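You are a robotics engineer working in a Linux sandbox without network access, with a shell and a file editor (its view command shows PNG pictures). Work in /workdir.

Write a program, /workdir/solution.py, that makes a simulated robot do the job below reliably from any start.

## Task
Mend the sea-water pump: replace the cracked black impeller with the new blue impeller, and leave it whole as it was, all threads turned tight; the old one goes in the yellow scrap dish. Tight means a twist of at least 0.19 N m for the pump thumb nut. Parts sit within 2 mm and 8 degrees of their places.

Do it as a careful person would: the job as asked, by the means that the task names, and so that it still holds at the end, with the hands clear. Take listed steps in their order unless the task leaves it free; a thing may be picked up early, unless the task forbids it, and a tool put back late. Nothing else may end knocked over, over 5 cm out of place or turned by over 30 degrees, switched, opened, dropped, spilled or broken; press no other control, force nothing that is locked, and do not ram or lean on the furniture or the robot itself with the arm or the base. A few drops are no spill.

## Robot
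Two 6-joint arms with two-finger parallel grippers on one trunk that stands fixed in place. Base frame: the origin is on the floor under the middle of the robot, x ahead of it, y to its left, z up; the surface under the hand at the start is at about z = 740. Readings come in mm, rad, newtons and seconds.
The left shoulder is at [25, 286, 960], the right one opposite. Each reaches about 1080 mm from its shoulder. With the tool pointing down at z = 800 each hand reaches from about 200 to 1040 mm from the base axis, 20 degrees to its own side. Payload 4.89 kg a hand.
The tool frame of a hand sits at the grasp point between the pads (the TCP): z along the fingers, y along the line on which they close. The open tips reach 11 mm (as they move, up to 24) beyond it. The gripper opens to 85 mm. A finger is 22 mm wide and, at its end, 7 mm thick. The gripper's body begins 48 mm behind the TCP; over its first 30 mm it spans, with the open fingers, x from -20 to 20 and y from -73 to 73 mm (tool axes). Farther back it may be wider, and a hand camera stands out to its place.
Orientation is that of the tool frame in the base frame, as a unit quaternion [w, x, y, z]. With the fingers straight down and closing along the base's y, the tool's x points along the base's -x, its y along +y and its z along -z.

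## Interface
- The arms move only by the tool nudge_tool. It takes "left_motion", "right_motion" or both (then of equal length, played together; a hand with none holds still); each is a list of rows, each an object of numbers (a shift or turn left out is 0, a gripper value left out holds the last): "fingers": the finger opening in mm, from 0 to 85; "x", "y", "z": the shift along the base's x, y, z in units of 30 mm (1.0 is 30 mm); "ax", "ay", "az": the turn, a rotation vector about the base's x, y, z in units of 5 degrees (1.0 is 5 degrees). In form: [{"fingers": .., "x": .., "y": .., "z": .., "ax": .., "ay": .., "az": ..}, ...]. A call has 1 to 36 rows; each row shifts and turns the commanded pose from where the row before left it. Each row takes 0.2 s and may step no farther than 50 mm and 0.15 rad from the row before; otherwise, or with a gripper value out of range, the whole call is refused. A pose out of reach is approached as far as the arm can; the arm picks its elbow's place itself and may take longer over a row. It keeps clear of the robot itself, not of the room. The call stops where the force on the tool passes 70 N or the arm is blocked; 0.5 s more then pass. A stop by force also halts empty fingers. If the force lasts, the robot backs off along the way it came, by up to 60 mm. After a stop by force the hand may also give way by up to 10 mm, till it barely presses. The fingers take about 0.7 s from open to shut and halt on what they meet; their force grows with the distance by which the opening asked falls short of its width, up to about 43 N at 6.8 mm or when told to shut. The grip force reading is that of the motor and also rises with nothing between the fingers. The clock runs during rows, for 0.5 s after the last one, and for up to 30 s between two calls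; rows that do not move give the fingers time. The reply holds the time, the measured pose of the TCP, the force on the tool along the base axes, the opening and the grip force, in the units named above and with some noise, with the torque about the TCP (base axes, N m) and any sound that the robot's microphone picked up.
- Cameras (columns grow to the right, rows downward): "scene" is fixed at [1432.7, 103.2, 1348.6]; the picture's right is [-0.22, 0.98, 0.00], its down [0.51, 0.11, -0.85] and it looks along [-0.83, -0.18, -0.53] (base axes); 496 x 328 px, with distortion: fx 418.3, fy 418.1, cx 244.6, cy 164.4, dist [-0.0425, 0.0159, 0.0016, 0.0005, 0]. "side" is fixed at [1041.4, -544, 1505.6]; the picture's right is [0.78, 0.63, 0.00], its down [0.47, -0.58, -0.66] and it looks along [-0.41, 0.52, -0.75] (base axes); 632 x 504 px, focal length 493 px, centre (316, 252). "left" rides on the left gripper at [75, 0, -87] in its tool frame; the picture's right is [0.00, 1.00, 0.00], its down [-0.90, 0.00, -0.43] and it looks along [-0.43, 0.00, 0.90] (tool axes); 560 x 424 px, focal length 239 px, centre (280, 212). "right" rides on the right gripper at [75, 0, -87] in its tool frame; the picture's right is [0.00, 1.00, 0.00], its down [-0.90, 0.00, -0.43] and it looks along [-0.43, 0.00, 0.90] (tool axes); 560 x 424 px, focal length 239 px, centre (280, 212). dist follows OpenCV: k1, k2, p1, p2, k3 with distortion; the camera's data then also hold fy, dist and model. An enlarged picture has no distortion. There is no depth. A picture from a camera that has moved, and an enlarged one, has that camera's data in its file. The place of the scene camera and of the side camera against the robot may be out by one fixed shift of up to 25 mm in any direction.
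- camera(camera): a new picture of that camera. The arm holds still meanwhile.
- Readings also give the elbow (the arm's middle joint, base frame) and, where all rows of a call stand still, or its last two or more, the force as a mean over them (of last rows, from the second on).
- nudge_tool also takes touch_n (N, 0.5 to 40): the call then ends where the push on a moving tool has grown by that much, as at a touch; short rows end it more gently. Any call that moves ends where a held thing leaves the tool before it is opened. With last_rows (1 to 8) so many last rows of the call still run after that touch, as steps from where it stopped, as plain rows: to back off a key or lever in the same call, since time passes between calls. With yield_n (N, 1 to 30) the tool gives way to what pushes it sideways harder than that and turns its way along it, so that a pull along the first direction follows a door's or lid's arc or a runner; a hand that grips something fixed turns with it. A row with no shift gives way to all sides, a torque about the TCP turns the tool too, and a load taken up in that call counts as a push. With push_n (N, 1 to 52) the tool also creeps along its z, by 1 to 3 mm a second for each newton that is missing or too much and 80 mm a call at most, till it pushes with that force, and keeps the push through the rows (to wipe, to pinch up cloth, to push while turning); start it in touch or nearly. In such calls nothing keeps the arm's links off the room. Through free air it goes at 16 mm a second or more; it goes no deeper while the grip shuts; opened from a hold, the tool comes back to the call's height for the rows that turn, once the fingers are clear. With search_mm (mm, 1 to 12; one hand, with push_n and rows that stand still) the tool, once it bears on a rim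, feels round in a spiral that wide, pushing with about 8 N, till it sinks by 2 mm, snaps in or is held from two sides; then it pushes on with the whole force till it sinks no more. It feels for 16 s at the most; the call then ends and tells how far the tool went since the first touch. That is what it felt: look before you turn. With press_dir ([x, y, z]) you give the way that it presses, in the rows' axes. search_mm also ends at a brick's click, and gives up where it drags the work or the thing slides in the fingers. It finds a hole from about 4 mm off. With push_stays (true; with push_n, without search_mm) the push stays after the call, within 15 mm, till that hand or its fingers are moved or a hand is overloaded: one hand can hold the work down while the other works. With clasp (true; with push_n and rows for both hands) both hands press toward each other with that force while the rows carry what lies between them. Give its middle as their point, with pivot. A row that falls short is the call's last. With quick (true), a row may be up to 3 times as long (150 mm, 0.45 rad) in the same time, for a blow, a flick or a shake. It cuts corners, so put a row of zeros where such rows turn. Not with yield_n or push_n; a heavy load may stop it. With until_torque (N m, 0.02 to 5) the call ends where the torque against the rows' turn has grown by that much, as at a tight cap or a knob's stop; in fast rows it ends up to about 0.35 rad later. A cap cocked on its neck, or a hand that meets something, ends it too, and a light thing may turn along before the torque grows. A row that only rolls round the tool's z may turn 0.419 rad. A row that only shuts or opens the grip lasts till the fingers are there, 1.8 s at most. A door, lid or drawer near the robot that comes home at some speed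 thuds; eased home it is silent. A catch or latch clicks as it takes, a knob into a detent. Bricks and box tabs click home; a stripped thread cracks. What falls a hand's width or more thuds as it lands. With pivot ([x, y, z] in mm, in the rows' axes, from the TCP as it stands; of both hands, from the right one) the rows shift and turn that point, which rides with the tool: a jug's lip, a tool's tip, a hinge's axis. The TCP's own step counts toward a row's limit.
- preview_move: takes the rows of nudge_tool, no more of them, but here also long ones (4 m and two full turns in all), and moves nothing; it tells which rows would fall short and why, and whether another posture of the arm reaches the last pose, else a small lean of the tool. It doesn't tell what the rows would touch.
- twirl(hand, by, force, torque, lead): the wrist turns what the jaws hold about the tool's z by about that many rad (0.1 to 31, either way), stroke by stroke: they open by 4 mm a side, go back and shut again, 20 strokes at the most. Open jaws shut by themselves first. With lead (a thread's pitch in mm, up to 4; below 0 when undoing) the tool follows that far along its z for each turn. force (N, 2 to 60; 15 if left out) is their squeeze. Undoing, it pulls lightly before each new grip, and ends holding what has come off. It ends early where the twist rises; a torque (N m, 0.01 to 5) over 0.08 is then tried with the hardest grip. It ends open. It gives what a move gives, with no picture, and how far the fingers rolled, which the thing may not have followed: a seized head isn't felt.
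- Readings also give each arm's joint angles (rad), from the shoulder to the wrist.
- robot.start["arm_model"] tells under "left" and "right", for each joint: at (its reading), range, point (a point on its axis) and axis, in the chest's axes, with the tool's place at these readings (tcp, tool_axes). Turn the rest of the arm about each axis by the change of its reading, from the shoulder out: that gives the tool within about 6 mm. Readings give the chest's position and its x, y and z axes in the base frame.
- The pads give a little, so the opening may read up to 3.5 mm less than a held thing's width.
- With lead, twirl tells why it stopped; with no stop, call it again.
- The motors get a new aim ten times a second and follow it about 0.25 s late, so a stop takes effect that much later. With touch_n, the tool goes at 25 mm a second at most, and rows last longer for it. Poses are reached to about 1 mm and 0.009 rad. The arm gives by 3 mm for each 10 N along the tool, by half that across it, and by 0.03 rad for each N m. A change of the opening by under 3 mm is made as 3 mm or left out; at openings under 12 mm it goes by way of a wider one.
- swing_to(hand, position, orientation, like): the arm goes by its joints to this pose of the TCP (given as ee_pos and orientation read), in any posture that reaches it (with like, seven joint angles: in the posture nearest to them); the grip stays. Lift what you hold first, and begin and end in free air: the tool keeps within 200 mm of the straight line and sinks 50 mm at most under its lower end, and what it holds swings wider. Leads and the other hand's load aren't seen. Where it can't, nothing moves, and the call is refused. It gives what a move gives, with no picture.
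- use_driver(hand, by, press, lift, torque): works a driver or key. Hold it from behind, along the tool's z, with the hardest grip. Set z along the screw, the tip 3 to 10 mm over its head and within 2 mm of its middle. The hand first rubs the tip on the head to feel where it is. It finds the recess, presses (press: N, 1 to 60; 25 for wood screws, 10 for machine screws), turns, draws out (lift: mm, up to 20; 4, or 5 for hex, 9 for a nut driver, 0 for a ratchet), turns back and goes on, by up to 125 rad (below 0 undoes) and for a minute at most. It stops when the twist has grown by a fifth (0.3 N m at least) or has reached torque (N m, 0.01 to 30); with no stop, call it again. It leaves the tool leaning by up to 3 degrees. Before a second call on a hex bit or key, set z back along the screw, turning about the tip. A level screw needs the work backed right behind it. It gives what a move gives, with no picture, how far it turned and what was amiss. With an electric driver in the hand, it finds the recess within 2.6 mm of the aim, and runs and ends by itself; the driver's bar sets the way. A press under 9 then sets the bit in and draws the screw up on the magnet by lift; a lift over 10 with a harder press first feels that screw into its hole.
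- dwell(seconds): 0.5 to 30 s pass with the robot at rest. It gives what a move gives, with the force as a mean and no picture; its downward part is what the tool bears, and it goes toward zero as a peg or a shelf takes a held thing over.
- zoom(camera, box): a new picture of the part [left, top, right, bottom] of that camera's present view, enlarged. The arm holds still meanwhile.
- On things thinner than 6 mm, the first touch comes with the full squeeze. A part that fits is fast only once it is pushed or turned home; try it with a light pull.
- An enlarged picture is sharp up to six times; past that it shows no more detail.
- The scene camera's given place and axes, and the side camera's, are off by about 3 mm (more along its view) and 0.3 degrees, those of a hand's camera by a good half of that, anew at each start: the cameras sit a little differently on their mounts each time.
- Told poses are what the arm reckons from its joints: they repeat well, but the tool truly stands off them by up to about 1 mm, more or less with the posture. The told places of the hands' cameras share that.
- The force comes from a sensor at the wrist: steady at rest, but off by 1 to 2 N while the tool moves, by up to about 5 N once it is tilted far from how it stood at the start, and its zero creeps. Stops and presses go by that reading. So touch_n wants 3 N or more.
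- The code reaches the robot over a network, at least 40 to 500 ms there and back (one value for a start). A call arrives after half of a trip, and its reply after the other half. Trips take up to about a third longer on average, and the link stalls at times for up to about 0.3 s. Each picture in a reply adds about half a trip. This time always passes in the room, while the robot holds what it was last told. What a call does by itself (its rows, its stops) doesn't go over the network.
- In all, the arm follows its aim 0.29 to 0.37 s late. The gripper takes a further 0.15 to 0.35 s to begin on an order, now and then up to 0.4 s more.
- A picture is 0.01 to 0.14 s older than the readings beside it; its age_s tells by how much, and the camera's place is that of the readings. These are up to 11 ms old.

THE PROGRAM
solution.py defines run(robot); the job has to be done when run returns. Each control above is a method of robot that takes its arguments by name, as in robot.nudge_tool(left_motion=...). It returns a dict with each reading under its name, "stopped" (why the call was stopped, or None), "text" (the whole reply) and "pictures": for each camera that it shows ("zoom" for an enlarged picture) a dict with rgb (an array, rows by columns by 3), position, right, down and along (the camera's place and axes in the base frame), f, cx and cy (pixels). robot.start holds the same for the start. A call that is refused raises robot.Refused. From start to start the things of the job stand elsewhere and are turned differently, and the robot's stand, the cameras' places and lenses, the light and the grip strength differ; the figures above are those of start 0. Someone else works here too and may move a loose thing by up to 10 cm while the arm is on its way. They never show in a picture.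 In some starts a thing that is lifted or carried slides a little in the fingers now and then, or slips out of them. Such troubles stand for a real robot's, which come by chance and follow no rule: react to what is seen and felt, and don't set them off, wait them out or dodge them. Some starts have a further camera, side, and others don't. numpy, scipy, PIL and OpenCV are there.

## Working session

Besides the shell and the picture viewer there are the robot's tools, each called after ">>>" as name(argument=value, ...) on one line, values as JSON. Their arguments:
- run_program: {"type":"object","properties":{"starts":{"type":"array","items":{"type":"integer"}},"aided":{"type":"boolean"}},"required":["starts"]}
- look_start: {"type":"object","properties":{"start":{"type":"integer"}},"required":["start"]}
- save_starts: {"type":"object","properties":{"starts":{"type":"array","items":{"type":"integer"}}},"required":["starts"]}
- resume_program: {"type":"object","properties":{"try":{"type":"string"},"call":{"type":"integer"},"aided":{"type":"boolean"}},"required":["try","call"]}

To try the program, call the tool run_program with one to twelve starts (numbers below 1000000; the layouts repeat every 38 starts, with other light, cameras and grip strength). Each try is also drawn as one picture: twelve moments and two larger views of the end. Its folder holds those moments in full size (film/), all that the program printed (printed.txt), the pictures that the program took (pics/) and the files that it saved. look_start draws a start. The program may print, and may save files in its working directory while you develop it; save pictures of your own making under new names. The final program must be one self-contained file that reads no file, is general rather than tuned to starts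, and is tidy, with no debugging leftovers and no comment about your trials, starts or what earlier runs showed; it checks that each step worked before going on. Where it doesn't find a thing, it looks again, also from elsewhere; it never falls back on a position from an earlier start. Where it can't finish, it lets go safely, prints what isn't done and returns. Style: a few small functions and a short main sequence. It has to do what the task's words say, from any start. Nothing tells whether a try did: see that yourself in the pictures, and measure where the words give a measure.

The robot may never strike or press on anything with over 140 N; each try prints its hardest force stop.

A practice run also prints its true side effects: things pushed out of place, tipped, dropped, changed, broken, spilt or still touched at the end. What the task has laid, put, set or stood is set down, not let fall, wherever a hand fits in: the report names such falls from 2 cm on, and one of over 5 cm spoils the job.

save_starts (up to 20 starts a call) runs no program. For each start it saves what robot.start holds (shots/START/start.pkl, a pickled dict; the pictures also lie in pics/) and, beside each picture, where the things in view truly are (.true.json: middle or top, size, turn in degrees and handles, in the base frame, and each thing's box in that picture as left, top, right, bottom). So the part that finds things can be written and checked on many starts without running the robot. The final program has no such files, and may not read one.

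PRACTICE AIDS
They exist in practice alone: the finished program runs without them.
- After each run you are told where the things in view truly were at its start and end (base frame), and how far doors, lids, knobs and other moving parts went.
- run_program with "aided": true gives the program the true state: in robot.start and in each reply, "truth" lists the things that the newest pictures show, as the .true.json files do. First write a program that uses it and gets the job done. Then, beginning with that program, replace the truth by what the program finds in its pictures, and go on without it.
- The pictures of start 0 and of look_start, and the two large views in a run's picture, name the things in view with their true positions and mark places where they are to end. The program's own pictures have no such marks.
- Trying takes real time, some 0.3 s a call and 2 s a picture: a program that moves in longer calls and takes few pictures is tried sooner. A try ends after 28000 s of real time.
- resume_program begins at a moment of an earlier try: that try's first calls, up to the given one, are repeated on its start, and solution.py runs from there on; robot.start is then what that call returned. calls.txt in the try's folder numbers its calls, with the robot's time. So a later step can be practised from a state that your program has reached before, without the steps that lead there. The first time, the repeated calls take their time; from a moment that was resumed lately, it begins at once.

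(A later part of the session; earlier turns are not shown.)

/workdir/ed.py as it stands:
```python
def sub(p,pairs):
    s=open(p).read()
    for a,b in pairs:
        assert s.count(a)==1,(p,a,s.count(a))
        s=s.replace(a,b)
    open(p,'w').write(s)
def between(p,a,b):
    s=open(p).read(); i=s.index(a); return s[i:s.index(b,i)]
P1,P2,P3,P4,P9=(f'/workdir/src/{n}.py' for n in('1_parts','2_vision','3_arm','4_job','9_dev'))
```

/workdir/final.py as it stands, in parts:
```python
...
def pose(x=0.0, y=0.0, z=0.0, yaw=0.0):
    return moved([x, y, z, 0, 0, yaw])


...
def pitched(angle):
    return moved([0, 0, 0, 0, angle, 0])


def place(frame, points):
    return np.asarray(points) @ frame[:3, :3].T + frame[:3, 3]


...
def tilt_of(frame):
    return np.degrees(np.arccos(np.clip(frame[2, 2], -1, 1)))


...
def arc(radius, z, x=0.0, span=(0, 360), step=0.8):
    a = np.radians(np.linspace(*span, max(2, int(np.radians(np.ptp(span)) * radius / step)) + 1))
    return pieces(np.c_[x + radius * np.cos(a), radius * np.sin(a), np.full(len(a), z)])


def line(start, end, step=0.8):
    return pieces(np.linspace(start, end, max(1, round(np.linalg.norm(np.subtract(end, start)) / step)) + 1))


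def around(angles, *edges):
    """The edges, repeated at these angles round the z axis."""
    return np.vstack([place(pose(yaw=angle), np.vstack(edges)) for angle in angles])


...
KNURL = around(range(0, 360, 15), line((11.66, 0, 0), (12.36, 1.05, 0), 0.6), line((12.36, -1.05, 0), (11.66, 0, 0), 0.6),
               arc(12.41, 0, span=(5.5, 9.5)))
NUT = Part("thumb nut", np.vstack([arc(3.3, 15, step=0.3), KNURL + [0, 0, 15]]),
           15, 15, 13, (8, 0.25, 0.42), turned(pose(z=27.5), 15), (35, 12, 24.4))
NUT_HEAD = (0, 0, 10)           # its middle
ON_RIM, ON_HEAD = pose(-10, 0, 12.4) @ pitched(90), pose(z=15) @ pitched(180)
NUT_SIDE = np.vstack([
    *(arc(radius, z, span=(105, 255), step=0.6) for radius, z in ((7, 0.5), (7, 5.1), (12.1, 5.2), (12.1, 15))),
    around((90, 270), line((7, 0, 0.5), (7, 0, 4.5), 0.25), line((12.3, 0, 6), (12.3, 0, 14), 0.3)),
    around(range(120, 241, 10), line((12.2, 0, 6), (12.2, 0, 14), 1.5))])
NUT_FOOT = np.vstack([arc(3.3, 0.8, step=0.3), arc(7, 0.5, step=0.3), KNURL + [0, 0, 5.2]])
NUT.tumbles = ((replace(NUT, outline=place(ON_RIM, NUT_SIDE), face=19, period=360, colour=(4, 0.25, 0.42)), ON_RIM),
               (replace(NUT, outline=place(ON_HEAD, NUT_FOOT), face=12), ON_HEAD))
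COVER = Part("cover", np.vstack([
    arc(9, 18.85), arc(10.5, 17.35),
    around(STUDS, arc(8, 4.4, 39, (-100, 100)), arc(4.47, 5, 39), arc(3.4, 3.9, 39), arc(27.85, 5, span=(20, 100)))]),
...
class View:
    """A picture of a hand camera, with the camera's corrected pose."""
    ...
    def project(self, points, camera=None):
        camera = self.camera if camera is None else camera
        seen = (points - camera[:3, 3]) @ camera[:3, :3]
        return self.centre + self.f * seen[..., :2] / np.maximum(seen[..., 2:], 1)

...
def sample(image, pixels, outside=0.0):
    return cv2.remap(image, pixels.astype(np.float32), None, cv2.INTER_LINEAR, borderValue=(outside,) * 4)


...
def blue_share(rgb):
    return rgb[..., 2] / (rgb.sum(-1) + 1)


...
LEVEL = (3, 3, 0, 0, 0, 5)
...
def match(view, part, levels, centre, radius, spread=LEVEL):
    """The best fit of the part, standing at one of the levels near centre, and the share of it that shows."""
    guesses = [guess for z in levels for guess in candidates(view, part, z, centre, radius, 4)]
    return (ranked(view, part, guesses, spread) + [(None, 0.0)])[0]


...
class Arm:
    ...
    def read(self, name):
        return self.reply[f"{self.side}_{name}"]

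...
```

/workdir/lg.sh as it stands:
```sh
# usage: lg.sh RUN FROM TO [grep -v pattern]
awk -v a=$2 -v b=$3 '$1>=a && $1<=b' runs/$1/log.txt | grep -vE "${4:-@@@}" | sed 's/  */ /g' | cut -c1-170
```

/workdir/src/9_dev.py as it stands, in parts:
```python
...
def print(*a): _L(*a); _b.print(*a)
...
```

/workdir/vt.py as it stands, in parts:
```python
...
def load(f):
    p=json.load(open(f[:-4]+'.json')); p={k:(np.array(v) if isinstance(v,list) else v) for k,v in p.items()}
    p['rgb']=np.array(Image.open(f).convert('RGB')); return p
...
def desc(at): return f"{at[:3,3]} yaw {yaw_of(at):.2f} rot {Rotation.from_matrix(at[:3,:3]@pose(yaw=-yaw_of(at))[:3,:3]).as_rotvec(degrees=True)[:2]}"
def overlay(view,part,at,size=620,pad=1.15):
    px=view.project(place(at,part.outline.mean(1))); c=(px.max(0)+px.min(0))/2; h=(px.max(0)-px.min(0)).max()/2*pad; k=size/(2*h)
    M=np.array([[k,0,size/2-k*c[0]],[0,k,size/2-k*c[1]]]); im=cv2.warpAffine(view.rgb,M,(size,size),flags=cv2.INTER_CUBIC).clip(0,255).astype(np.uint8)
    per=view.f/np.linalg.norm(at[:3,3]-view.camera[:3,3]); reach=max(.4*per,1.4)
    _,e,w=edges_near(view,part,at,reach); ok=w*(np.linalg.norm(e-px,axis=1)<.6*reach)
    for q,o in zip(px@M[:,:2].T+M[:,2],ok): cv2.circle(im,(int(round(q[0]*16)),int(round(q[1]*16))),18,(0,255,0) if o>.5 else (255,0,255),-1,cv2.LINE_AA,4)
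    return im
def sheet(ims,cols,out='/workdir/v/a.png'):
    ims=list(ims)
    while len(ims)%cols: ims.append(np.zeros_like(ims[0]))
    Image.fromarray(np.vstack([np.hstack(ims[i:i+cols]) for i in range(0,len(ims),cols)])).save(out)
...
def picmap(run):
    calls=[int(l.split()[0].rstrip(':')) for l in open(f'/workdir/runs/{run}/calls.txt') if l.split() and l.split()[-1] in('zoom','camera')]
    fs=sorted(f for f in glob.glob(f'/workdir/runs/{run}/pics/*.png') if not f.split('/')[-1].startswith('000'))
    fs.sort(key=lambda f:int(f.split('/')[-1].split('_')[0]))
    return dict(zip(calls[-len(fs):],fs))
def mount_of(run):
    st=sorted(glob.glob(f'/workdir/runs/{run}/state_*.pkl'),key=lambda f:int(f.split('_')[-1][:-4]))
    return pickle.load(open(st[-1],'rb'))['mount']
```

```bash
cd /workdir && cat runs/028_start18/printed.txt | head -30; sh lg.sh 028_start18 582 612 'TRUE (y|n|pump [cpkl])|^ *[0-9]+ +[0-9.]+ +[<>] (lift|attempt|pick|best|lower|set_d|grasp)|\. r' | cut -c1-160 | head -40; echo; sh lg.sh 028_start18 862 938 'TRUE (y|n|pump [cpkl])|^ *[0-9]+ +[0-9.]+ +[<>] (lift|attempt|pick|lower|set_d|find|grasp)|> best' | sed 's/ e\[.*//;s/F\[.*T[-0-9.]* //' | cut -c1-160 | head -120
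```

```text
DROP pump thumb nut 64 24 [761.  37.] [(657, 33, 756, 0), (712, 33, 756, 0), (772, -1, 762, 90)]
Trouble: the thumb nut is not upright in the fingers.
Trouble: the thumb nut is not upright in the fingers.
RECOVERED 287 339
DROP pump thumb nut 88 12 [653.  37.] [(693, 19, 756, 180), (715, 34, 756, 0), (764, 31, 756, 0)]
Trouble: the thumb nut is not upright in the fingers.
Trouble: the thumb nut is not upright in the fingers.
Trouble: the thumb nut is not upright in the fingers.
RECOVERED 354 414
DROP pump thumb nut 109 26 [744. -27.] [(658, 34, 756, 0), (741, -4, 762, 90), (764, 31, 756, 0)]
Trouble: the thumb nut is not upright in the fingers.
RECOVERED 429 462
DROP pump thumb nut 98 17 [766.  39.] [(658, 34, 756, 0), (712, 33, 756, 0), (769, 42, 759, 37)]
Trouble: the thumb nut is not upright in the fingers.
RECOVERED 477 505
DROP pump thumb nut 65 13 [662.  26.] [(661, 70, 756, 180), (712, 33, 756, 0), (765, 31, 756, 0)]
Trouble: the thumb nut is not upright in the fingers.
Trouble: the thumb nut is not upright in the fingers.
RECOVERED 520 567
DROP pump thumb nut 31 9 [831. -77.] [(657, 32, 756, 0), (849, 26, 759, 37), (765, 31, 756, 0)]
RECOVERED 582 619
DROP pump thumb nut 101 21 [773.  33.] [(772, 45, 756, 0), (849, 26, 759, 37), (712, 33, 756, 0)]
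RECOVERED 664 680
DROP pump thumb nut 61 27 [652.  25.] [(765, 30, 756, 0), (849, 26, 759, 37), (660, 6, 759, 37)]
Trouble: the thumb nut is not upright in the fingers.
RECOVERED 711 743
DROP pump thumb nut 36 9 [832. -77.] [(843, -49, 768, 180), (849, 26, 759, 37), (657, 34, 756, 0)]
Trouble: the thumb nut is not upright in the fingers.
Trouble: the thumb nut is not upright in the fingers.
RECOVERED 778 830
 582 1095.2 DROP pump thumb nut 31 9 [831. -77.] [(657, 32, 756, 0), (849, 26, 759, 37), (765, 31, 756, 0)]
 582 1095.2 > find pump <796.0 -95.5 749.0 y0.1>
 584 1096.6 match pump r 20 (<796.0 -95.2 749.0 y-179.9> 0.97) 0.3s
 584 1096.6 < find <796.0 -95.2 749.0 y0.1> 
 584 1096.6 < find_pump None pump <796.0 -95.2 749.0 y0.1>
 585 1096.6 match thumb nut r 6 (<828.0 -79.4 832.1 y17.3> 0.16) 0.1s
 585 1096.6 > find thumb nut <830.3 -76.5 749.0 y155.5>
 587 1098.3 loose thumb nut (761.00) [830.28 -76.51] (<837.2 -72.0 773.4 y113.3 t90.0> 0.16) 3.0s
 591 1106.0 loose thumb nut (749.00) [846.83 25.24] (<849.0 27.8 749.0 y2.2> 0.23) 2.8s
 593 1110.3 loose thumb nut (761.00) [879.87 -80.27] (<868.3 -82.8 773.4 y-118.5 t90.0> 0.25) 2.5s
 595 1114.2 loose thumb nut (761.00) [829.8 -37. ] (<810.9 -26.5 773.4 y143.2 t90.0> 0.21) 2.8s
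 597 1118.3 loose thumb nut (761.00) [783.86 -37.2 ] (<785.4 -46.8 773.4 y-177.5 t90.0> 0.38) 3.4s
 603 1131.0 loose thumb nut (749.00) [834.72 33. ] (<837.4 26.4 771.0 y-147.6 t108.4> 0.27) 2.8s
 605 1135.5 loose thumb nut (749.00) [750.59 27.55] (<765.5 31.0 749.0 y0.2> 0.84) 0.5s
 607 1137.3 loose thumb nut (749.00) [765.53 31. ] (<765.4 30.8 749.0 y0.1> 0.79) 0.5s
 607 1137.3 < find <765.4 30.8 749.0 y150.1> 
 610 1143.8 match thumb nut r 4 (<765.2 30.9 749.0 y0.1> 0.96) 0.1s

 862 1608.8 DROP pump thumb nut 90 11 [759. 24.] [(711, 34, 756, 0), (791, -9, 756, 180), (657, 34, 756, 0)]
 863 1610.2 . r 2 [85] [778.8, 25.0, 889.6] y0.1 w85.2 g0.1
 864 1610.2 loose thumb nut (749.00) [758.69 24.11] (<737.3 17.2 761.4 y-71.7 t90.0> 0.14) 3.3s
 865 1615.4 . r 5 [85] [665.3, -65.8, 1029.7] y0.1 w85.2 g0.0
 867 1617.5 . r 5 [85] [811.2, -8.4, 890.0] y0.1 w85.2 g0.0
 868 1617.5 loose thumb nut (749.00) [792.59 -8.69] (<792.1 -8.8 764.0 y-172.8 t180.0> 0.84) 0.5s
 868 1617.5 < best_hold <792.1 -5.0 775.4 y-90.0 t18.0> 
 869 1619.9 . r 5 [35] [791.7, 3.8, 889.4] y-90.3 w34.8 g0.1
 870 1624.3 . r 18 {'touch_n': 6} [791.4, 4.5, 803.1] y-90.2 w34.8 g0.1
 871 1626.2 . r 6 {'touch_n': 6} [792.7, -4.5, 775.5] y-90.2 w34.8 g0.0
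 872 1627.7 . r 1 [12] [792.7, -4.4, 775.8] y-90.2 w24.8 g47.0
 872 1627.7 TRUE pump thumb nut (793, -9, 757, -84, 180)
 873 1629.4 . r 5 [792.3, -4.6, 890.1] y-90.2 w24.8 g46.8
 873 1629.4 TRUE pump thumb nut (793, -3, 871, -84, 161)
 873 1629.4 Trouble: the thumb nut is not upright in the fingers.
 873 1629.4 > lay_aside
 873 1629.4 > stand_up <765.5 30.8 749.0 y0.1>
 874 1632.5 . r 12 [766.2, 31.0, 890.2] y128.2 w24.8 g47.0
 874 1632.5 TRUE pump thumb nut (768, 29, 871, 134, 161)
 875 1633.6 . r 2 [766.2, 31.2, 839.6] y128.2 w24.8 g46.4
 875 1633.6 TRUE pump thumb nut (711, 34, 756, -118, 0)
 875 1633.6 TRUE pump thumb nut (768, 29, 820, 134, 162)
 875 1633.6 TRUE pump thumb nut (657, 34, 756, 152, 0)
 876 1636.2 . r 9 [752.1, 47.7, 796.5] y128.6 w24.8 g46.8
 876 1636.2 TRUE pump thumb nut (764, 33, 790, 172, 96)
 877 1640.2 . r 18 {'touch_n': 4} [753.0, 47.5, 769.7] y128.5 w24.8 g46.8 STOP the force on the tool changed by as much 
 877 1640.2 TRUE pump thumb nut (764, 33, 763, 171, 96)
 878 1641.5 . r 1 [35] [753.0, 47.6, 769.7] y128.5 w35.6 g0.0
 878 1641.5 TRUE pump thumb nut (759, 30, 761, 39, 90)
 879 1644.2 . r 9 [752.5, 47.5, 890.4] y128.4 w35.6 g0.1
 879 1644.2 < stand_up None 
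 880 1646.3 . r 7 [85] [784.7, 31.1, 890.1] y-0.3 w85.2 g0.1
 881 1646.3 loose thumb nut (749.00) [765.46 30.76] (<752.4 36.6 769.4 y-156.7 t92.1> 0.58) 3.5s
 882 1650.9 . r 1 [85] [771.9, 36.4, 889.5] y-0.2 w85.2 g0.1
 883 1650.9 loose thumb nut (749.00) [752.37 36.56] (<751.6 37.3 770.9 y153.2 t92.7> 0.59) 3.1s
 883 1650.9 < best_hold <757.9 29.6 787.9 y135.0> 
 884 1656.4 . r 7 [35] [757.4, 29.6, 889.4] y135.0 w35.2 g0.1
 885 1660.1 . r 15 {'touch_n': 6} [757.2, 29.8, 818.0] y134.9 w35.2 g0.0
 886 1662.2 . r 7 {'touch_n': 6} [758.5, 29.5, 787.9] y134.9 w35.2 g0.1
 887 1663.9 . r 1 [12] [759.5, 29.5, 794.7] y134.9 w12.4 g5.7
 887 1663.9 TRUE pump thumb nut (759, 30, 761, 45, 90)
 887 1663.9 Trouble: the thumb nut is not in the fingers.
 888 1665.6 . r 1 [20.4] [759.5, 29.4, 794.4] y134.9 w20.8 g0.1
 888 1665.6 TRUE pump thumb nut (711, 34, 756, -118, 0)
 889 1667.6 . r 6 [758.7, 29.4, 889.8] y134.9 w20.8 g0.1
 890 1669.7 . r 7 [85] [771.9, 37.1, 889.6] y-0.2 w84.8 g0.1
 891 1669.7 loose thumb nut (749.00) [751.6 37.31] (<750.8 36.0 770.0 y172.7 t92.3> 0.61) 3.2s
 891 1669.7 < best_hold <757.9 29.0 787.1 y135.0> 
 892 1675.2 . r 7 [35] [758.4, 28.4, 889.4] y135.0 w35.2 g0.0
 893 1678.9 . r 15 {'touch_n': 6} [758.7, 28.6, 816.9] y134.8 w35.2 g0.1
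 894 1681.0 . r 7 {'touch_n': 6} [757.7, 28.5, 786.7] y134.8 w35.2 g0.1
 895 1683.1 . r 1 [12] [759.3, 30.0, 793.9] y134.8 w14.8 g16.3
 895 1683.1 TRUE pump thumb nut (759, 31, 761, -135, 90)
 895 1683.1 TRUE pump thumb nut (657, 34, 756, 152, 0)
 896 1684.4 . r 5 [757.0, 28.9, 843.4] y134.8 w10.0 g0.1 STOP the held thing left the tool; the comman 
 896 1684.4 TRUE pump thumb nut (773, 44, 762, -135, 90)
 896 1684.4 Trouble: a part slipped out of the fingers.
 897 1685.5 . r 1 [35] [757.0, 29.0, 843.6] y134.8 w34.8 g0.0
 898 1686.8 . r 3 [756.8, 28.6, 889.9] y134.8 w34.8 g0.1
 899 1689.0 . r 7 [85] [769.2, 36.3, 889.7] y0.1 w85.2 g0.0
 900 1689.0 loose thumb nut (749.00) [749.74 36.11] (<765.3 48.7 761.4 y30.3 t90.0> 0.24) 3.4s
 901 1694.3 . r 5 [85] [666.2, -65.8, 1029.1] y0.2 w85.2 g0.1
 903 1696.4 . r 5 [85] [787.8, 45.3, 889.7] y0.2 w85.2 g0.1
 904 1696.4 loose thumb nut (749.00) [768.5 45.08] (<767.1 51.3 768.0 y58.3 t92.3> 0.54) 3.2s
 905 1700.8 . r 1 [85] [786.8, 51.1, 890.0] y0.2 w85.2 g0.1
 906 1700.8 loose thumb nut (749.00) [767.06 51.32] (<766.5 51.2 769.7 y51.0 t92.1> 0.55) 3.3s
 906 1700.8 < best_hold <773.6 44.1 786.9 y135.0> 
 907 1706.5 . r 7 [35] [773.5, 44.0, 889.8] y135.0 w35.2 g0.1
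 908 1710.2 . r 15 {'touch_n': 6} [773.2, 43.9, 816.2] y135.0 w35.2 g0.0
 909 1712.1 . r 6 {'touch_n': 6} [773.3, 44.3, 787.6] y135.0 w35.2 g0.1
 910 1713.8 . r 1 [12] [774.0, 44.3, 795.3] y135.0 w10.8 g4.0
 910 1713.8 Trouble: the thumb nut is not in the fingers.
 911 1715.5 . r 1 [18.8] [773.8, 44.2, 795.0] y135.0 w18.4 g0.1
 912 1717.5 . r 6 [773.3, 44.0, 890.7] y135.0 w18.4 g0.1
 913 1719.8 . r 7 [85] [786.1, 51.3, 890.8] y-0.0 w85.2 g0.0
 914 1719.8 loose thumb nut (749.00) [766.51 51.2 ] (<766.1 50.5 768.6 y165.1 t92.5> 0.57) 2.9s
 914 1719.8 < best_hold <773.3 43.5 785.7 y135.0> 
 915 1725.2 . r 7 [35] [772.9, 43.6, 891.0] y135.0 w35.6 g0.0
 916 1728.9 . r 15 {'touch_n': 6} [772.9, 43.7, 815.8] y134.9 w35.6 g0.1
 917 1731.0 . r 7 {'touch_n': 6} [773.0, 44.0, 785.3] y134.9 w35.6 g0.1
 918 1732.5 . r 1 [12] [773.0, 43.9, 785.5] y134.9 w24.0 g47.1
 919 1734.2 . r 5 [773.2, 43.7, 889.8] y134.9 w24.0 g47.1
 919 1734.2 TRUE pump thumb nut (773, 44, 865, -135, 90)
 919 1734.2 Trouble: the thumb nut is not upright in the fingers.
 919 1734.2 > lay_aside
 919 1734.2 > stand_up <765.5 30.8 749.0 y0.1>
 920 1735.2 . r 1 [765.0, 30.6, 890.3] y128.6 w24.0 g47.4
 920 1735.2 TRUE pump thumb nut (765, 31, 866, -142, 90)
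 921 1736.3 . r 2 [765.2, 30.7, 839.1] y128.6 w24.0 g47.0
 921 1736.3 TRUE pump thumb nut (765, 31, 815, -142, 90)
 922 1738.8 . r 9 [754.8, 43.4, 796.2] y128.4 w24.0 g46.8
 922 1738.8 TRUE pump thumb nut (711, 34, 756, -118, 0)
 922 1738.8 TRUE pump thumb nut (768, 26, 785, 178, 25)
 922 1738.8 TRUE pump thumb nut (657, 34, 756, 152, 0)
 923 1742.8 . r 18 {'touch_n': 4} [755.1, 43.0, 769.7] y128.2 w24.0 g46.9 STOP the force on the tool changed by as much 
 923 1742.8 TRUE pump thumb nut (769, 26, 759, 178, 25)
 924 1744.1 . r 1 [35] [755.1, 43.0, 769.6] y128.2 w35.2 g0.0
 924 1744.1 TRUE pump thumb nut (766, 29, 756, 175, 0)
 925 1746.6 . r 9 [755.2, 43.3, 890.1] y128.3 w35.2 g0.0
 925 1746.6 < stand_up None 
 926 1749.6 . r 7 [85] [785.0, 32.0, 890.0] y0.2 w84.8 g0.1
 927 1749.6 loose thumb nut (749.00) [765.46 30.76] (<766.7 28.7 749.0 y7.8> 0.79) 0.6s
 927 1749.6 < best_hold <766.7 28.7 776.5 y0.0> 
 928 1752.9 . r 1 [35] [767.7, 28.6, 890.5] y0.3 w35.2 g0.0
 929 1757.0 . r 17 {'touch_n': 6} [767.5, 28.9, 807.4] y0.3 w35.2 g0.0
 930 1757.0 match thumb nut r 4 (<766.7 28.9 749.0 y7.8> 0.98) 0.1s
 931 1759.4 . r 7 {'touch_n': 6} [766.0, 29.0, 776.0] y-0.2 w35.2 g0.1
 932 1760.8 . r 1 [12] [766.1, 28.9, 776.1] y-0.2 w24.8 g47.0
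 933 1762.5 . r 5 [765.7, 29.0, 889.8] y-0.2 w24.8 g46.8
 933 1762.5 TRUE pump thumb nut (766, 29, 870, 175, 0)
 933 1762.5 > lay_aside
 933 1762.5 < best_hold <765.5 30.8 776.5 y0.0> 
 934 1763.8 . r 3 [763.7, 31.3, 810.5] y6.5 w24.8 g46.4
 934 1763.8 TRUE pump thumb nut (764, 31, 791, -178, 0)
 935 1765.7 . r 6 {'touch_n': 5} [764.1, 31.0, 785.5] y6.4 w24.8 g47.0
 935 1765.7 TRUE pump thumb nut (711, 34, 756, -118, 0)
 935 1765.7 TRUE pump thumb nut (764, 31, 766, -179, 0)
 935 1765.7 TRUE pump thumb nut (657, 34, 756, 152, 0)
 936 1768.0 . r 11 {'touch_n': 4} [764.0, 31.2, 775.9] y6.4 w24.8 g47.0 STOP the force on the tool changed by as much 
 936 1768.0 TRUE pump thumb nut (764, 31, 757, -179, 0)
```

```bash
cd /workdir && ls runs/028_start18/pics | wc -l; ls runs/028_start18/pics | sed -n '1p;$p'; python3 - <<'E'
exec(open('/workdir/vt.py').read())
pm=picmap('028_start18'); print(min(pm),max(pm),len(pm))
E
grep -E "loose" runs/028_start18/log.txt | sed 's/  */ /g;s/loose thumb nut//' | awk '{print}' | grep -E " t[0-9]" | cut -c1-120 | awk '{ if ($(NF-1)+0>0.3) print }' | cut -d' ' -f2,4- | column -c 200 | head -70; tail -3 runs/028_start18/calls.txt
```

```text
666
1007_zoom.json
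997_zoom.png
240 1567 333
1574 2948.8 s nudge_tool
1575 2950.1 s nudge_tool
1576 2952.0 s nudge_toolbash: column: command not found
```

```bash
cd /workdir && cat > h8.py <<'E'
import re
exec(open('/workdir/vt.py').read())
def cases(run):
    pm=picmap(run); out=[]
    for l in open(f'runs/{run}/log.txt'):
        m=re.match(r'\s*(\d+)\s+\S+\s+loose (\w+ ?\w*) \((.*?)\) \[(.*?)\] \(<(\S+) (\S+) (\S+) y(\S+?)(?: t(\S+))?> (\S+)\)',l)
        if m and int(m[1]) in pm: out.append(dict(run=run,call=int(m[1]),name=m[2],levels=[float(x) for x in m[3].split()],c=np.array(m[4].split(),float),at=[float(m[k]) for k in(5,6,7)],tilt=float(m[9] or 0),share=float(m[10]),f=pm[int(m[1])]))
    return out
if __name__=='__main__':
    C=cases('028_start18'); mount=mount_of('028_start18')
    for lo,hi in((0,1),(1,70),(70,120),(120,181)):
        print(lo,hi,[(c['call'],c['share']) if lo else c['share'] for c in C if lo<=c['tilt']<hi])
    ims=[]
    for c in C:
        if 70<c['tilt']<120 and c['share']>.4 and len(ims)<12:
            v=View(load(c['f']),mount); look=NUT.tumbles[0][0]; at,s=match(v,look,c['levels'],c['c'],20); print(c['call'],round(s,2),desc(at)); ims.append(overlay(v,look,at,420,1.4))
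    sheet(ims,4)
E
python3 h8.py
```

```text
0 1 [0.86, 0.84, 0.83, 0.8, 0.78, 0.85, 0.85, 0.88, 0.86, 0.85, 0.87, 0.8, 0.8, 0.89, 0.88, 0.88, 0.88, 0.23, 0.84, 0.79, 0.26, 0.25, 0.79, 0.87, 0.83, 0.83, 0.23, 0.82, 0.86, 0.89, 0.26, 0.84, 0.79, 0.23, 0.86, 0.8, 0.79, 0.88, 0.2, 0.83, 0.8, 0.87, 0.88, 0.79, 0.86, 0.86, 0.94, 0.77, 0.88, 0.86, 0.87, 0.84, 0.82, 0.85, 0.89, 0.74, 0.89, 0.82, 0.83, 0.9, 0.84, 0.79, 0.82, 0.89, 0.86, 0.76, 0.87, 0.83, 0.84, 0.84, 0.81, 0.81, 0.87]
1 70 [(479, 0.81), (481, 0.79), (635, 0.26), (713, 0.32), (717, 0.85), (719, 0.8), (753, 0.88), (836, 0.89)]
70 120 [(289, 0.15), (293, 0.37), (295, 0.52), (297, 0.55), (310, 0.6), (312, 0.58), (356, 0.2), (385, 0.58), (387, 0.6), (431, 0.25), (435, 0.56), (522, 0.21), (539, 0.62), (541, 0.6), (587, 0.16), (593, 0.25), (595, 0.21), (597, 0.38), (603, 0.27), (621, 0.13), (625, 0.34), (629, 0.21), (631, 0.27), (643, 0.32), (682, 0.22), (688, 0.24), (690, 0.32), (692, 0.21), (745, 0.13), (749, 0.38), (751, 0.26), (783, 0.28), (804, 0.53), (806, 0.56), (832, 0.13), (864, 0.14), (881, 0.58), (883, 0.59), (891, 0.61), (900, 0.24), (904, 0.54), (906, 0.55), (914, 0.57), (958, 0.23), (962, 0.32), (964, 0.13), (974, 0.28), (1012, 0.26), (1016, 0.33), (1018, 0.25), (1049, 0.59), (1051, 0.55), (1059, 0.56), (1086, 0.12), (1090, 0.21), (1092, 0.33), (1094, 0.19), (1104, 0.31), (1146, 0.2), (1182, 0.55), (1184, 0.55), (1213, 0.11), (1217, 0.31), (1219, 0.18), (1225, 0.27), (1233, 0.27), (1272, 0.12), (1276, 0.2), (1278, 0.16), (1280, 0.32), (1284, 0.32), (1341, 0.25), (1345, 0.32), (1347, 0.33), (1349, 0.22), (1369, 0.14), (1373, 0.33), (1375, 0.28), (1377, 0.19), (1398, 0.23), (1402, 0.58), (1404, 0.55), (1430, 0.13), (1434, 0.31), (1436, 0.22), (1442, 0.27), (1463, 0.15), (1480, 0.56), (1482, 0.57), (1490, 0.55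), (1492, 0.59), (1521, 0.21), (1525, 0.31), (1527, 0.19)]
120 181 [(360, 0.92), (373, 0.93), (526, 0.92), (759, 0.27), (789, 0.95), (791, 0.93), (868, 0.84), (1020, 0.78), (1022, 0.74), (1037, 0.91), (1098, 0.24), (1167, 0.92), (1169, 0.95), (1467, 0.88), (1533, 0.14), (1541, 0.25)]
295 0.52 [775.3   -1.24 749.  ] yaw -26.31 rot [-0. -0.]
297 0.48 [774.68  -1.36 749.  ] yaw -26.09 rot [ 0. -0.]
310 0.59 [785.91  10.38 749.  ] yaw 39.25 rot [ 0. -0.]
312 0.56 [785.76  10.32 749.  ] yaw 39.51 rot [-0. -0.]
385 0.58 [655.26  33.37 749.  ] yaw -47.47 rot [-0.  0.]
387 0.42 [655.24  33.46 749.  ] yaw -45.81 rot [0. 0.]
435 0.48 [741.84  -2.17 749.  ] yaw 98.65 rot [-0. -0.]
539 0.57 [657.71  33.99 749.  ] yaw -47.78 rot [-0.  0.]
541 0.47 [657.52  34.16 749.  ] yaw -46.14 rot [-0.  0.]
804 0.53 [712.81  34.97 749.  ] yaw -47.58 rot [-0.  0.]
806 0.44 [711.71  34.14 749.  ] yaw -48.83 rot [-0.  0.]
881 0.51 [761.06  28.65 749.  ] yaw -50.26 rot [ 0. -0.]
```

View /workdir/v/a.png

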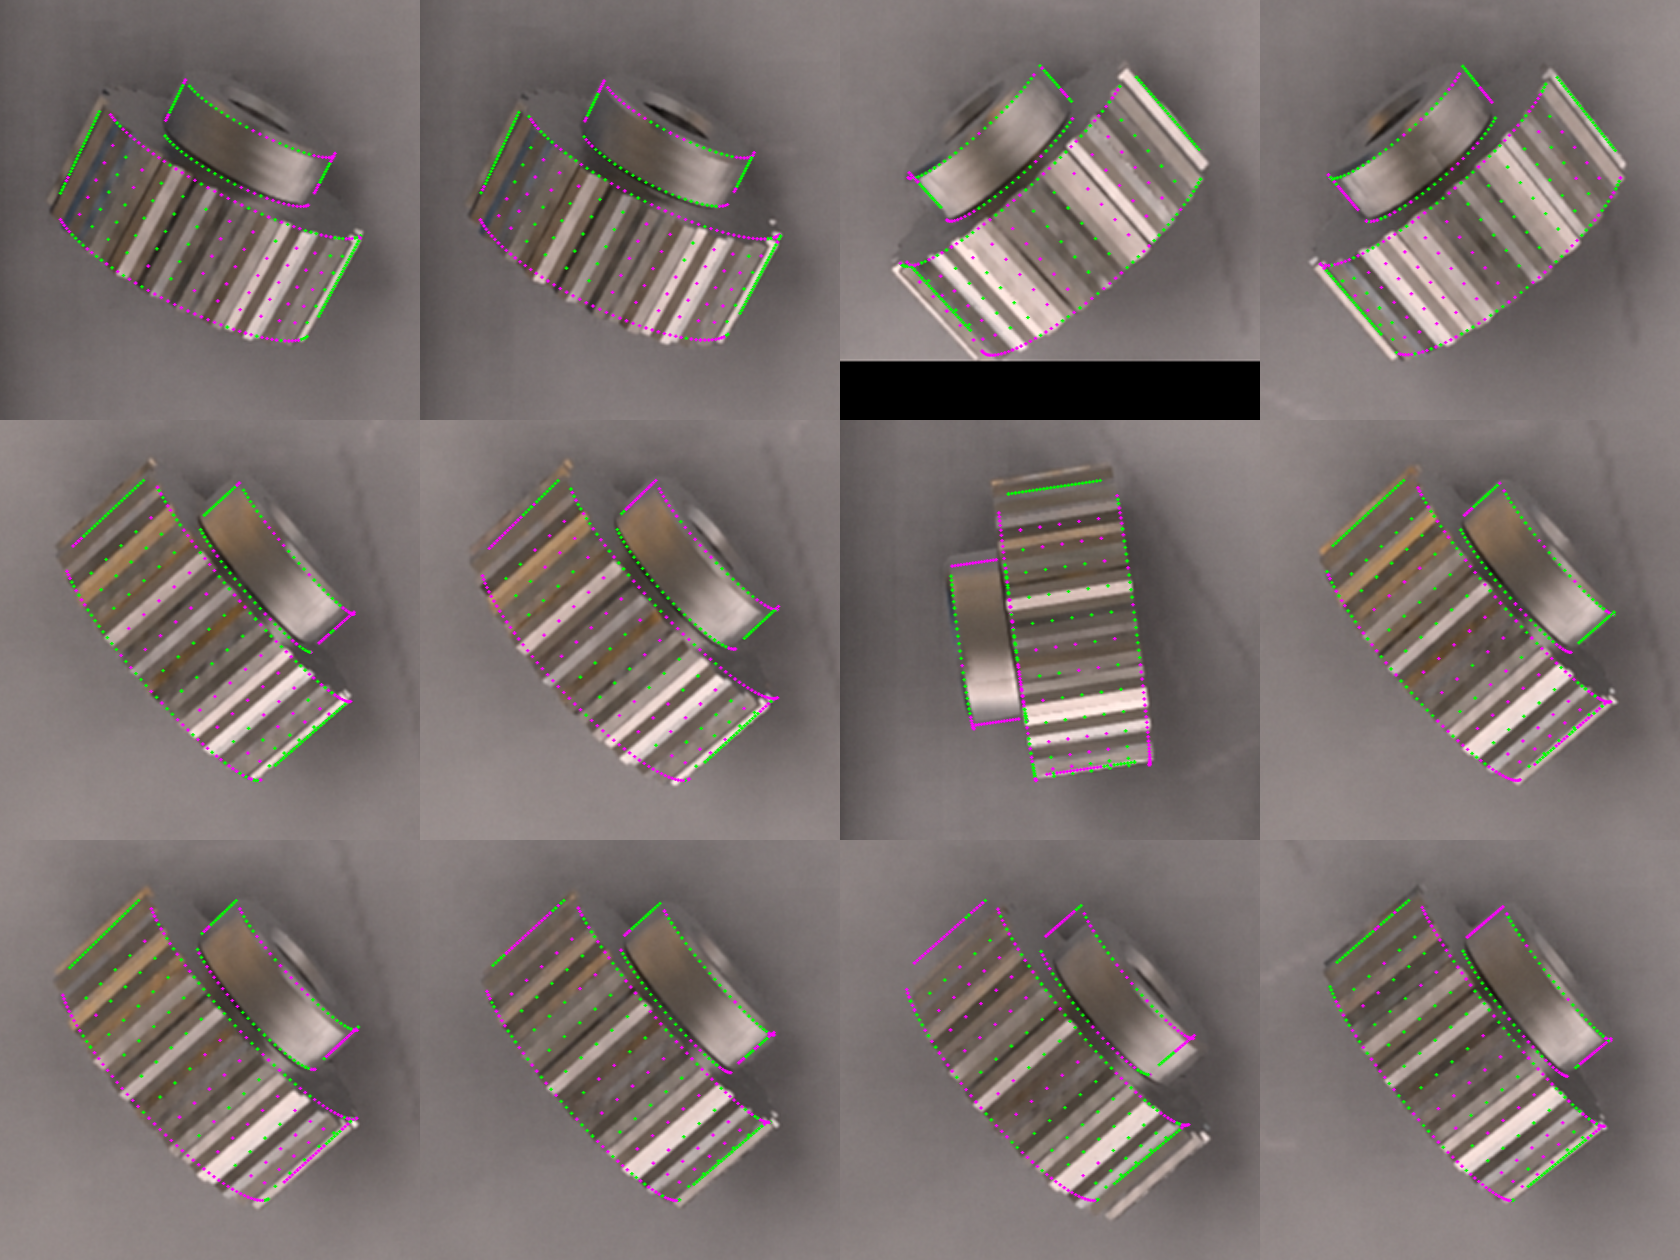

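```bash
cd /workdir && cat > h9.py <<'E'
from h8 import *
from multiprocessing import Pool
cv2.setNumThreads(1)
C=cases('028_start18'); mount=mount_of('028_start18')
T=[c for c in C if 70<c['tilt']<120 and c['share']>.45]; F=[c for c in C if c['share']<.4 and c['call'] not in(293,900)]
def top(e,lim):
    m=e.mean(1); return e[-m[:,0]>np.cos(np.radians(lim))*np.hypot(m[:,0],m[:,1])]
def model(phase,step=2,lim=60,rimlim=70,flutes=((11.66,0),(12.36,1.05),(12.36,-1.05)),silh=True):
    fl=around(np.arange(0,360,15)+phase,*(line((x,y,6),(x,y,14),step) for x,y in flutes)); kn=place(pose(yaw=phase),KNURL)
    e=[top(fl,lim),top(kn+[0,0,15],rimlim),top(kn+[0,0,5.2],rimlim),arc(7,.5,span=(105,255),step=.6),arc(7,5.1,span=(105,255),step=.6)]
    if silh: e.append(around((90,270),line((7,0,.5),(7,0,4.5),.4)))
    return replace(NUT,outline=place(ON_RIM,np.vstack(e)),face=19,period=360,colour=(4,.25,.42))
VAR={'old':([NUT.tumbles[0][0]],LEVEL),
 'roll':([model(0)],(3,3,0,8,0,5)),
 '3ph':([model(p) for p in(0,5,10)],LEVEL),
 '3ph roll':([model(p) for p in(0,5,10)],(3,3,0,3,0,5)),
 'roll1':([model(0,1)],(3,3,0,8,0,5)),
 'roll norim':([model(0,rimlim=0)],(3,3,0,8,0,5)),
}
def one(a):
    k,c=a; v=View(load(c['f']),mount); looks,sp=VAR[k]
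    return max((match(v,l,c['levels'],c['c'],20,sp) for l in looks),key=lambda r:r[1])
if __name__=='__main__':
    with Pool(8) as p:
        for k in VAR:
            t=time.time(); r=p.map(one,[(k,c) for c in T+F]); s=np.array([x[1] for x in r])
            print(k,len(VAR[k][0][0].outline),'T',np.sort(s[:len(T)]).round(2)[[0,1,2,3,len(T)//2,-1]],'F',[(F[i]['call'],round(s[len(T)+i],2)) for i in np.argsort(-s[len(T):])[:5]],round(time.time()-t))
E
nproc; python3 h9.py
```

```text
2
old 315 T [0.42 0.43 0.44 0.46 0.53 0.61] F [(597, np.float64(0.38)), (625, np.float64(0.34)), (1373, np.float64(0.33)), (1347, np.float64(0.33)), (1092, np.float64(0.33))] 31
roll 288 T [0.41 0.42 0.43 0.44 0.51 0.58] F [(1373, np.float64(0.31)), (597, np.float64(0.31)), (1434, np.float64(0.31)), (641, np.float64(0.29)), (1104, np.float64(0.29))] 31
3ph 288 T [0.44 0.45 0.45 0.45 0.52 0.58] F [(690, np.float64(0.32)), (749, np.float64(0.32)), (1525, np.float64(0.31)), (1345, np.float64(0.31)), (597, np.float64(0.31))] 80
3ph roll 288 T [0.43 0.45 0.46 0.46 0.54 0.59] F [(749, np.float64(0.32)), (1217, np.float64(0.32)), (690, np.float64(0.31)), (1345, np.float64(0.31)), (597, np.float64(0.31))] 66
roll1 384 T [0.44 0.46 0.48 0.48 0.54 0.6 ] F [(627, np.float64(0.37)), (755, np.float64(0.33)), (591, np.float64(0.31)), (603, np.float64(0.3)), (787, np.float64(0.3))] 25
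roll norim 176 T [0.54 0.55 0.56 0.59 0.63 0.69] F [(627, np.float64(0.4)), (591, np.float64(0.39)), (686, np.float64(0.39)), (641, np.float64(0.38)), (755, np.float64(0.38))] 21
```

```bash
cd /workdir && cat > h10.py <<'E'
from h8 import *
C={c['call']:c for c in cases('028_start18')}; mount=mount_of('028_start18'); ims=[]
for k in (597,625,1373,1347,1092,749,591,603,627,713,755,1016):
    c=C[k]; v=View(load(c['f']),mount); look=NUT.tumbles[0][0]; at,s=match(v,look,c['levels'],c['c'],20); print(k,round(s,2),desc(at),c['c']); ims.append(overlay(v,look,at,420,2.5))
sheet(ims,4)
E
python3 h10.py
```

```text
597 0.38 [785.39 -36.78 761.  ] yaw 89.92 rot [-0.  0.] [783.86 -37.2 ]
625 0.34 [785.46 -36.68 761.  ] yaw -90.29 rot [0. 0.] [783.26 -37.01]
1373 0.33 [785.52 -36.28 761.  ] yaw -90.23 rot [0. 0.] [783.13 -36.76]
1347 0.33 [868.31 -97.4  761.  ] yaw 89.80 rot [0. 0.] [880.62 -97.9 ]
1092 0.33 [785.71 -36.45 761.  ] yaw -90.28 rot [0. 0.] [783.41 -37.76]
749 0.32 [785.35 -36.67 761.  ] yaw -90.31 rot [0. 0.] [783.46 -37.3 ]
591 0.17 [852.61  28.37 749.  ] yaw -174.76 rot [0. 0.] [846.83  25.24]
603 0.2 [853.47  30.05 749.  ] yaw -158.65 rot [-0. -0.] [834.72  33.  ]
627 0.2 [849.74  27.74 749.  ] yaw -178.74 rot [ 0. -0.] [842.97  32.08]
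713 0.23 [659.88  12.16 749.  ] yaw -101.07 rot [ 0. -0.] [652.19  23.74]
755 0.19 [849.41  28.04 749.  ] yaw -164.86 rot [ 0. -0.] [844.75  25.53]
1016 0.32 [785.5  -36.55 761.  ] yaw -90.26 rot [0. 0.] [783.72 -37.03]
```

View /workdir/v/a.png

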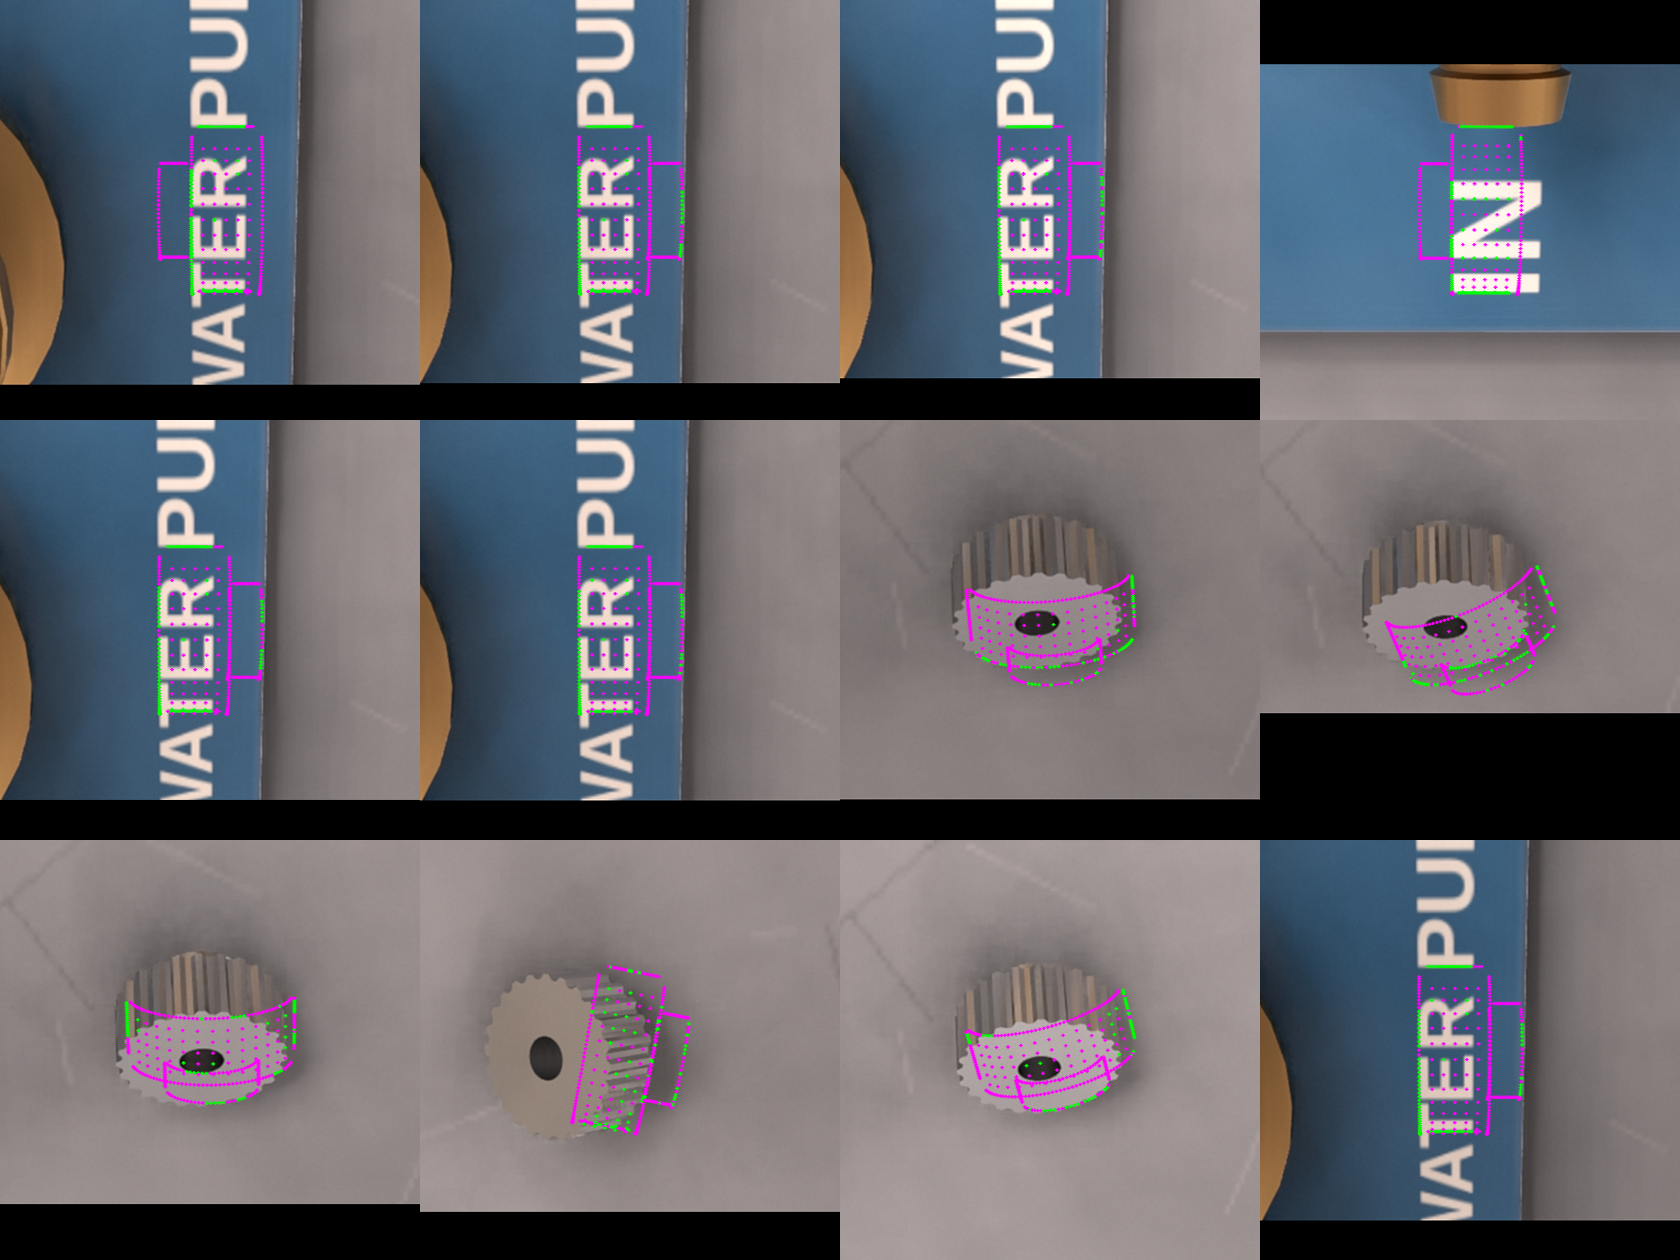

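```bash
cd /workdir && python3 - <<'E'
from ed import *
sub(P1,[(between(P1,'NUT_HEAD = ','COVER = '),'''NUT_HEAD = (0, 0, 10)           # its middle
NUT_FOOT = np.vstack([arc(3.3, 0.8, step=0.3), arc(7, 0.5, step=0.3), KNURL + [0, 0, 5.2]])
NUT_SIDE = np.vstack([
    arc(7, 0.5, span=(105, 255), step=0.6), arc(7, 5.1, span=(105, 255), step=0.6),
    around((90, 270), line((7, 0, 0.5), (7, 0, 4.5), 0.4)),
    around(range(120, 241, 15), *(line((x, y, 6), (x, y, 14), 2) for x, y in ((12.36, -1), (11.66, 0), (12.36, 1))))])
NUT.tumbles = [(replace(NUT, outline=place(rest, edges), face=face, period=period, colour=(4, 0.25, 0.42, 0.8)), rest)
               for edges, rest, face, period in ((NUT_FOOT, pose(z=15) @ pitched(180), 12, 15),
                                                 (NUT_SIDE, pose(-10, 0, 12.4) @ pitched(90), 19, 360),
                                                 (NUT.outline, pose(-6, 0, 4.5) @ pitched(37.5), 16, 360))]
''')])
E
cat > h9.py <<'E'
from h8 import *
from multiprocessing import Pool
cv2.setNumThreads(1)
C=cases('028_start18'); mount=mount_of('028_start18')
C=[c for c in C if c['tilt']>1 or c['share']<.5]+[c for c in C if c['tilt']<1 and c['share']>.5][::8]
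def has_colour(view, part, at): return True
def col(view,at,ring,face):
    s=blue_share(sample(view.rgb, view.project(place(at, arc(ring, face)[:, 0]))[None], np.nan)); return np.mean((s>=.25)&(s<=.42))
def one(c):
    v=View(load(c['f']),mount); out=[]
    for l,rest in NUT.tumbles:
        at,s=match(v,l,c['levels'],c['c'],20,(3,3,0,8,0,5)); out.append((s,col(v,at,4,l.face),col(v,at,8,l.face),tilt_of(at@rest)))
    return out
if __name__=='__main__':
    with Pool(2) as p: R=p.map(one,C)
    for c,r in sorted(zip(C,R),key=lambda x:-max(y[0] for y in x[1])):
        if max(y[0] for y in r)>.3: print(c['call'],f"{c['tilt']:.0f} {c['share']} |",' | '.join(f'{s:.2f} {a:.1f} {b:.1f} t{t:.0f}' for s,a,b,t in r))
E
time python3 h9.py
```

```text
multiprocessing.pool.RemoteTraceback: 
"""
Traceback (most recent call last):
  File "/workdir/h9.py", line 12, in one
    at,s=match(v,l,c['levels'],c['c'],20,(3,3,0,8,0,5)); out.append((s,col(v,at,4,l.face),col(v,at,8,l.face),tilt_of(at@rest)))
         ~~~~~^^^^^^^^^^^^^^^^^^^^^^^^^^^^^^^^^^^^^^^^^
  File "<string>", line 295, in match
  File "<string>", line 289, in ranked
  File "<string>", line 289, in <genexpr>
  File "<string>", line 274, in has_colour
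ValueError: too many values to unpack (expected 3)
"""

The above exception was the direct cause of the following exception:

Traceback (most recent call last):
  File "/workdir/h9.py", line 15, in <module>
    with Pool(2) as p: R=p.map(one,C)
                         ~~~~~^^^^^^^
ValueError: too many values to unpack (expected 3)

real	0m1.181s
user	0m1.778s
sys	0m0.183s
```

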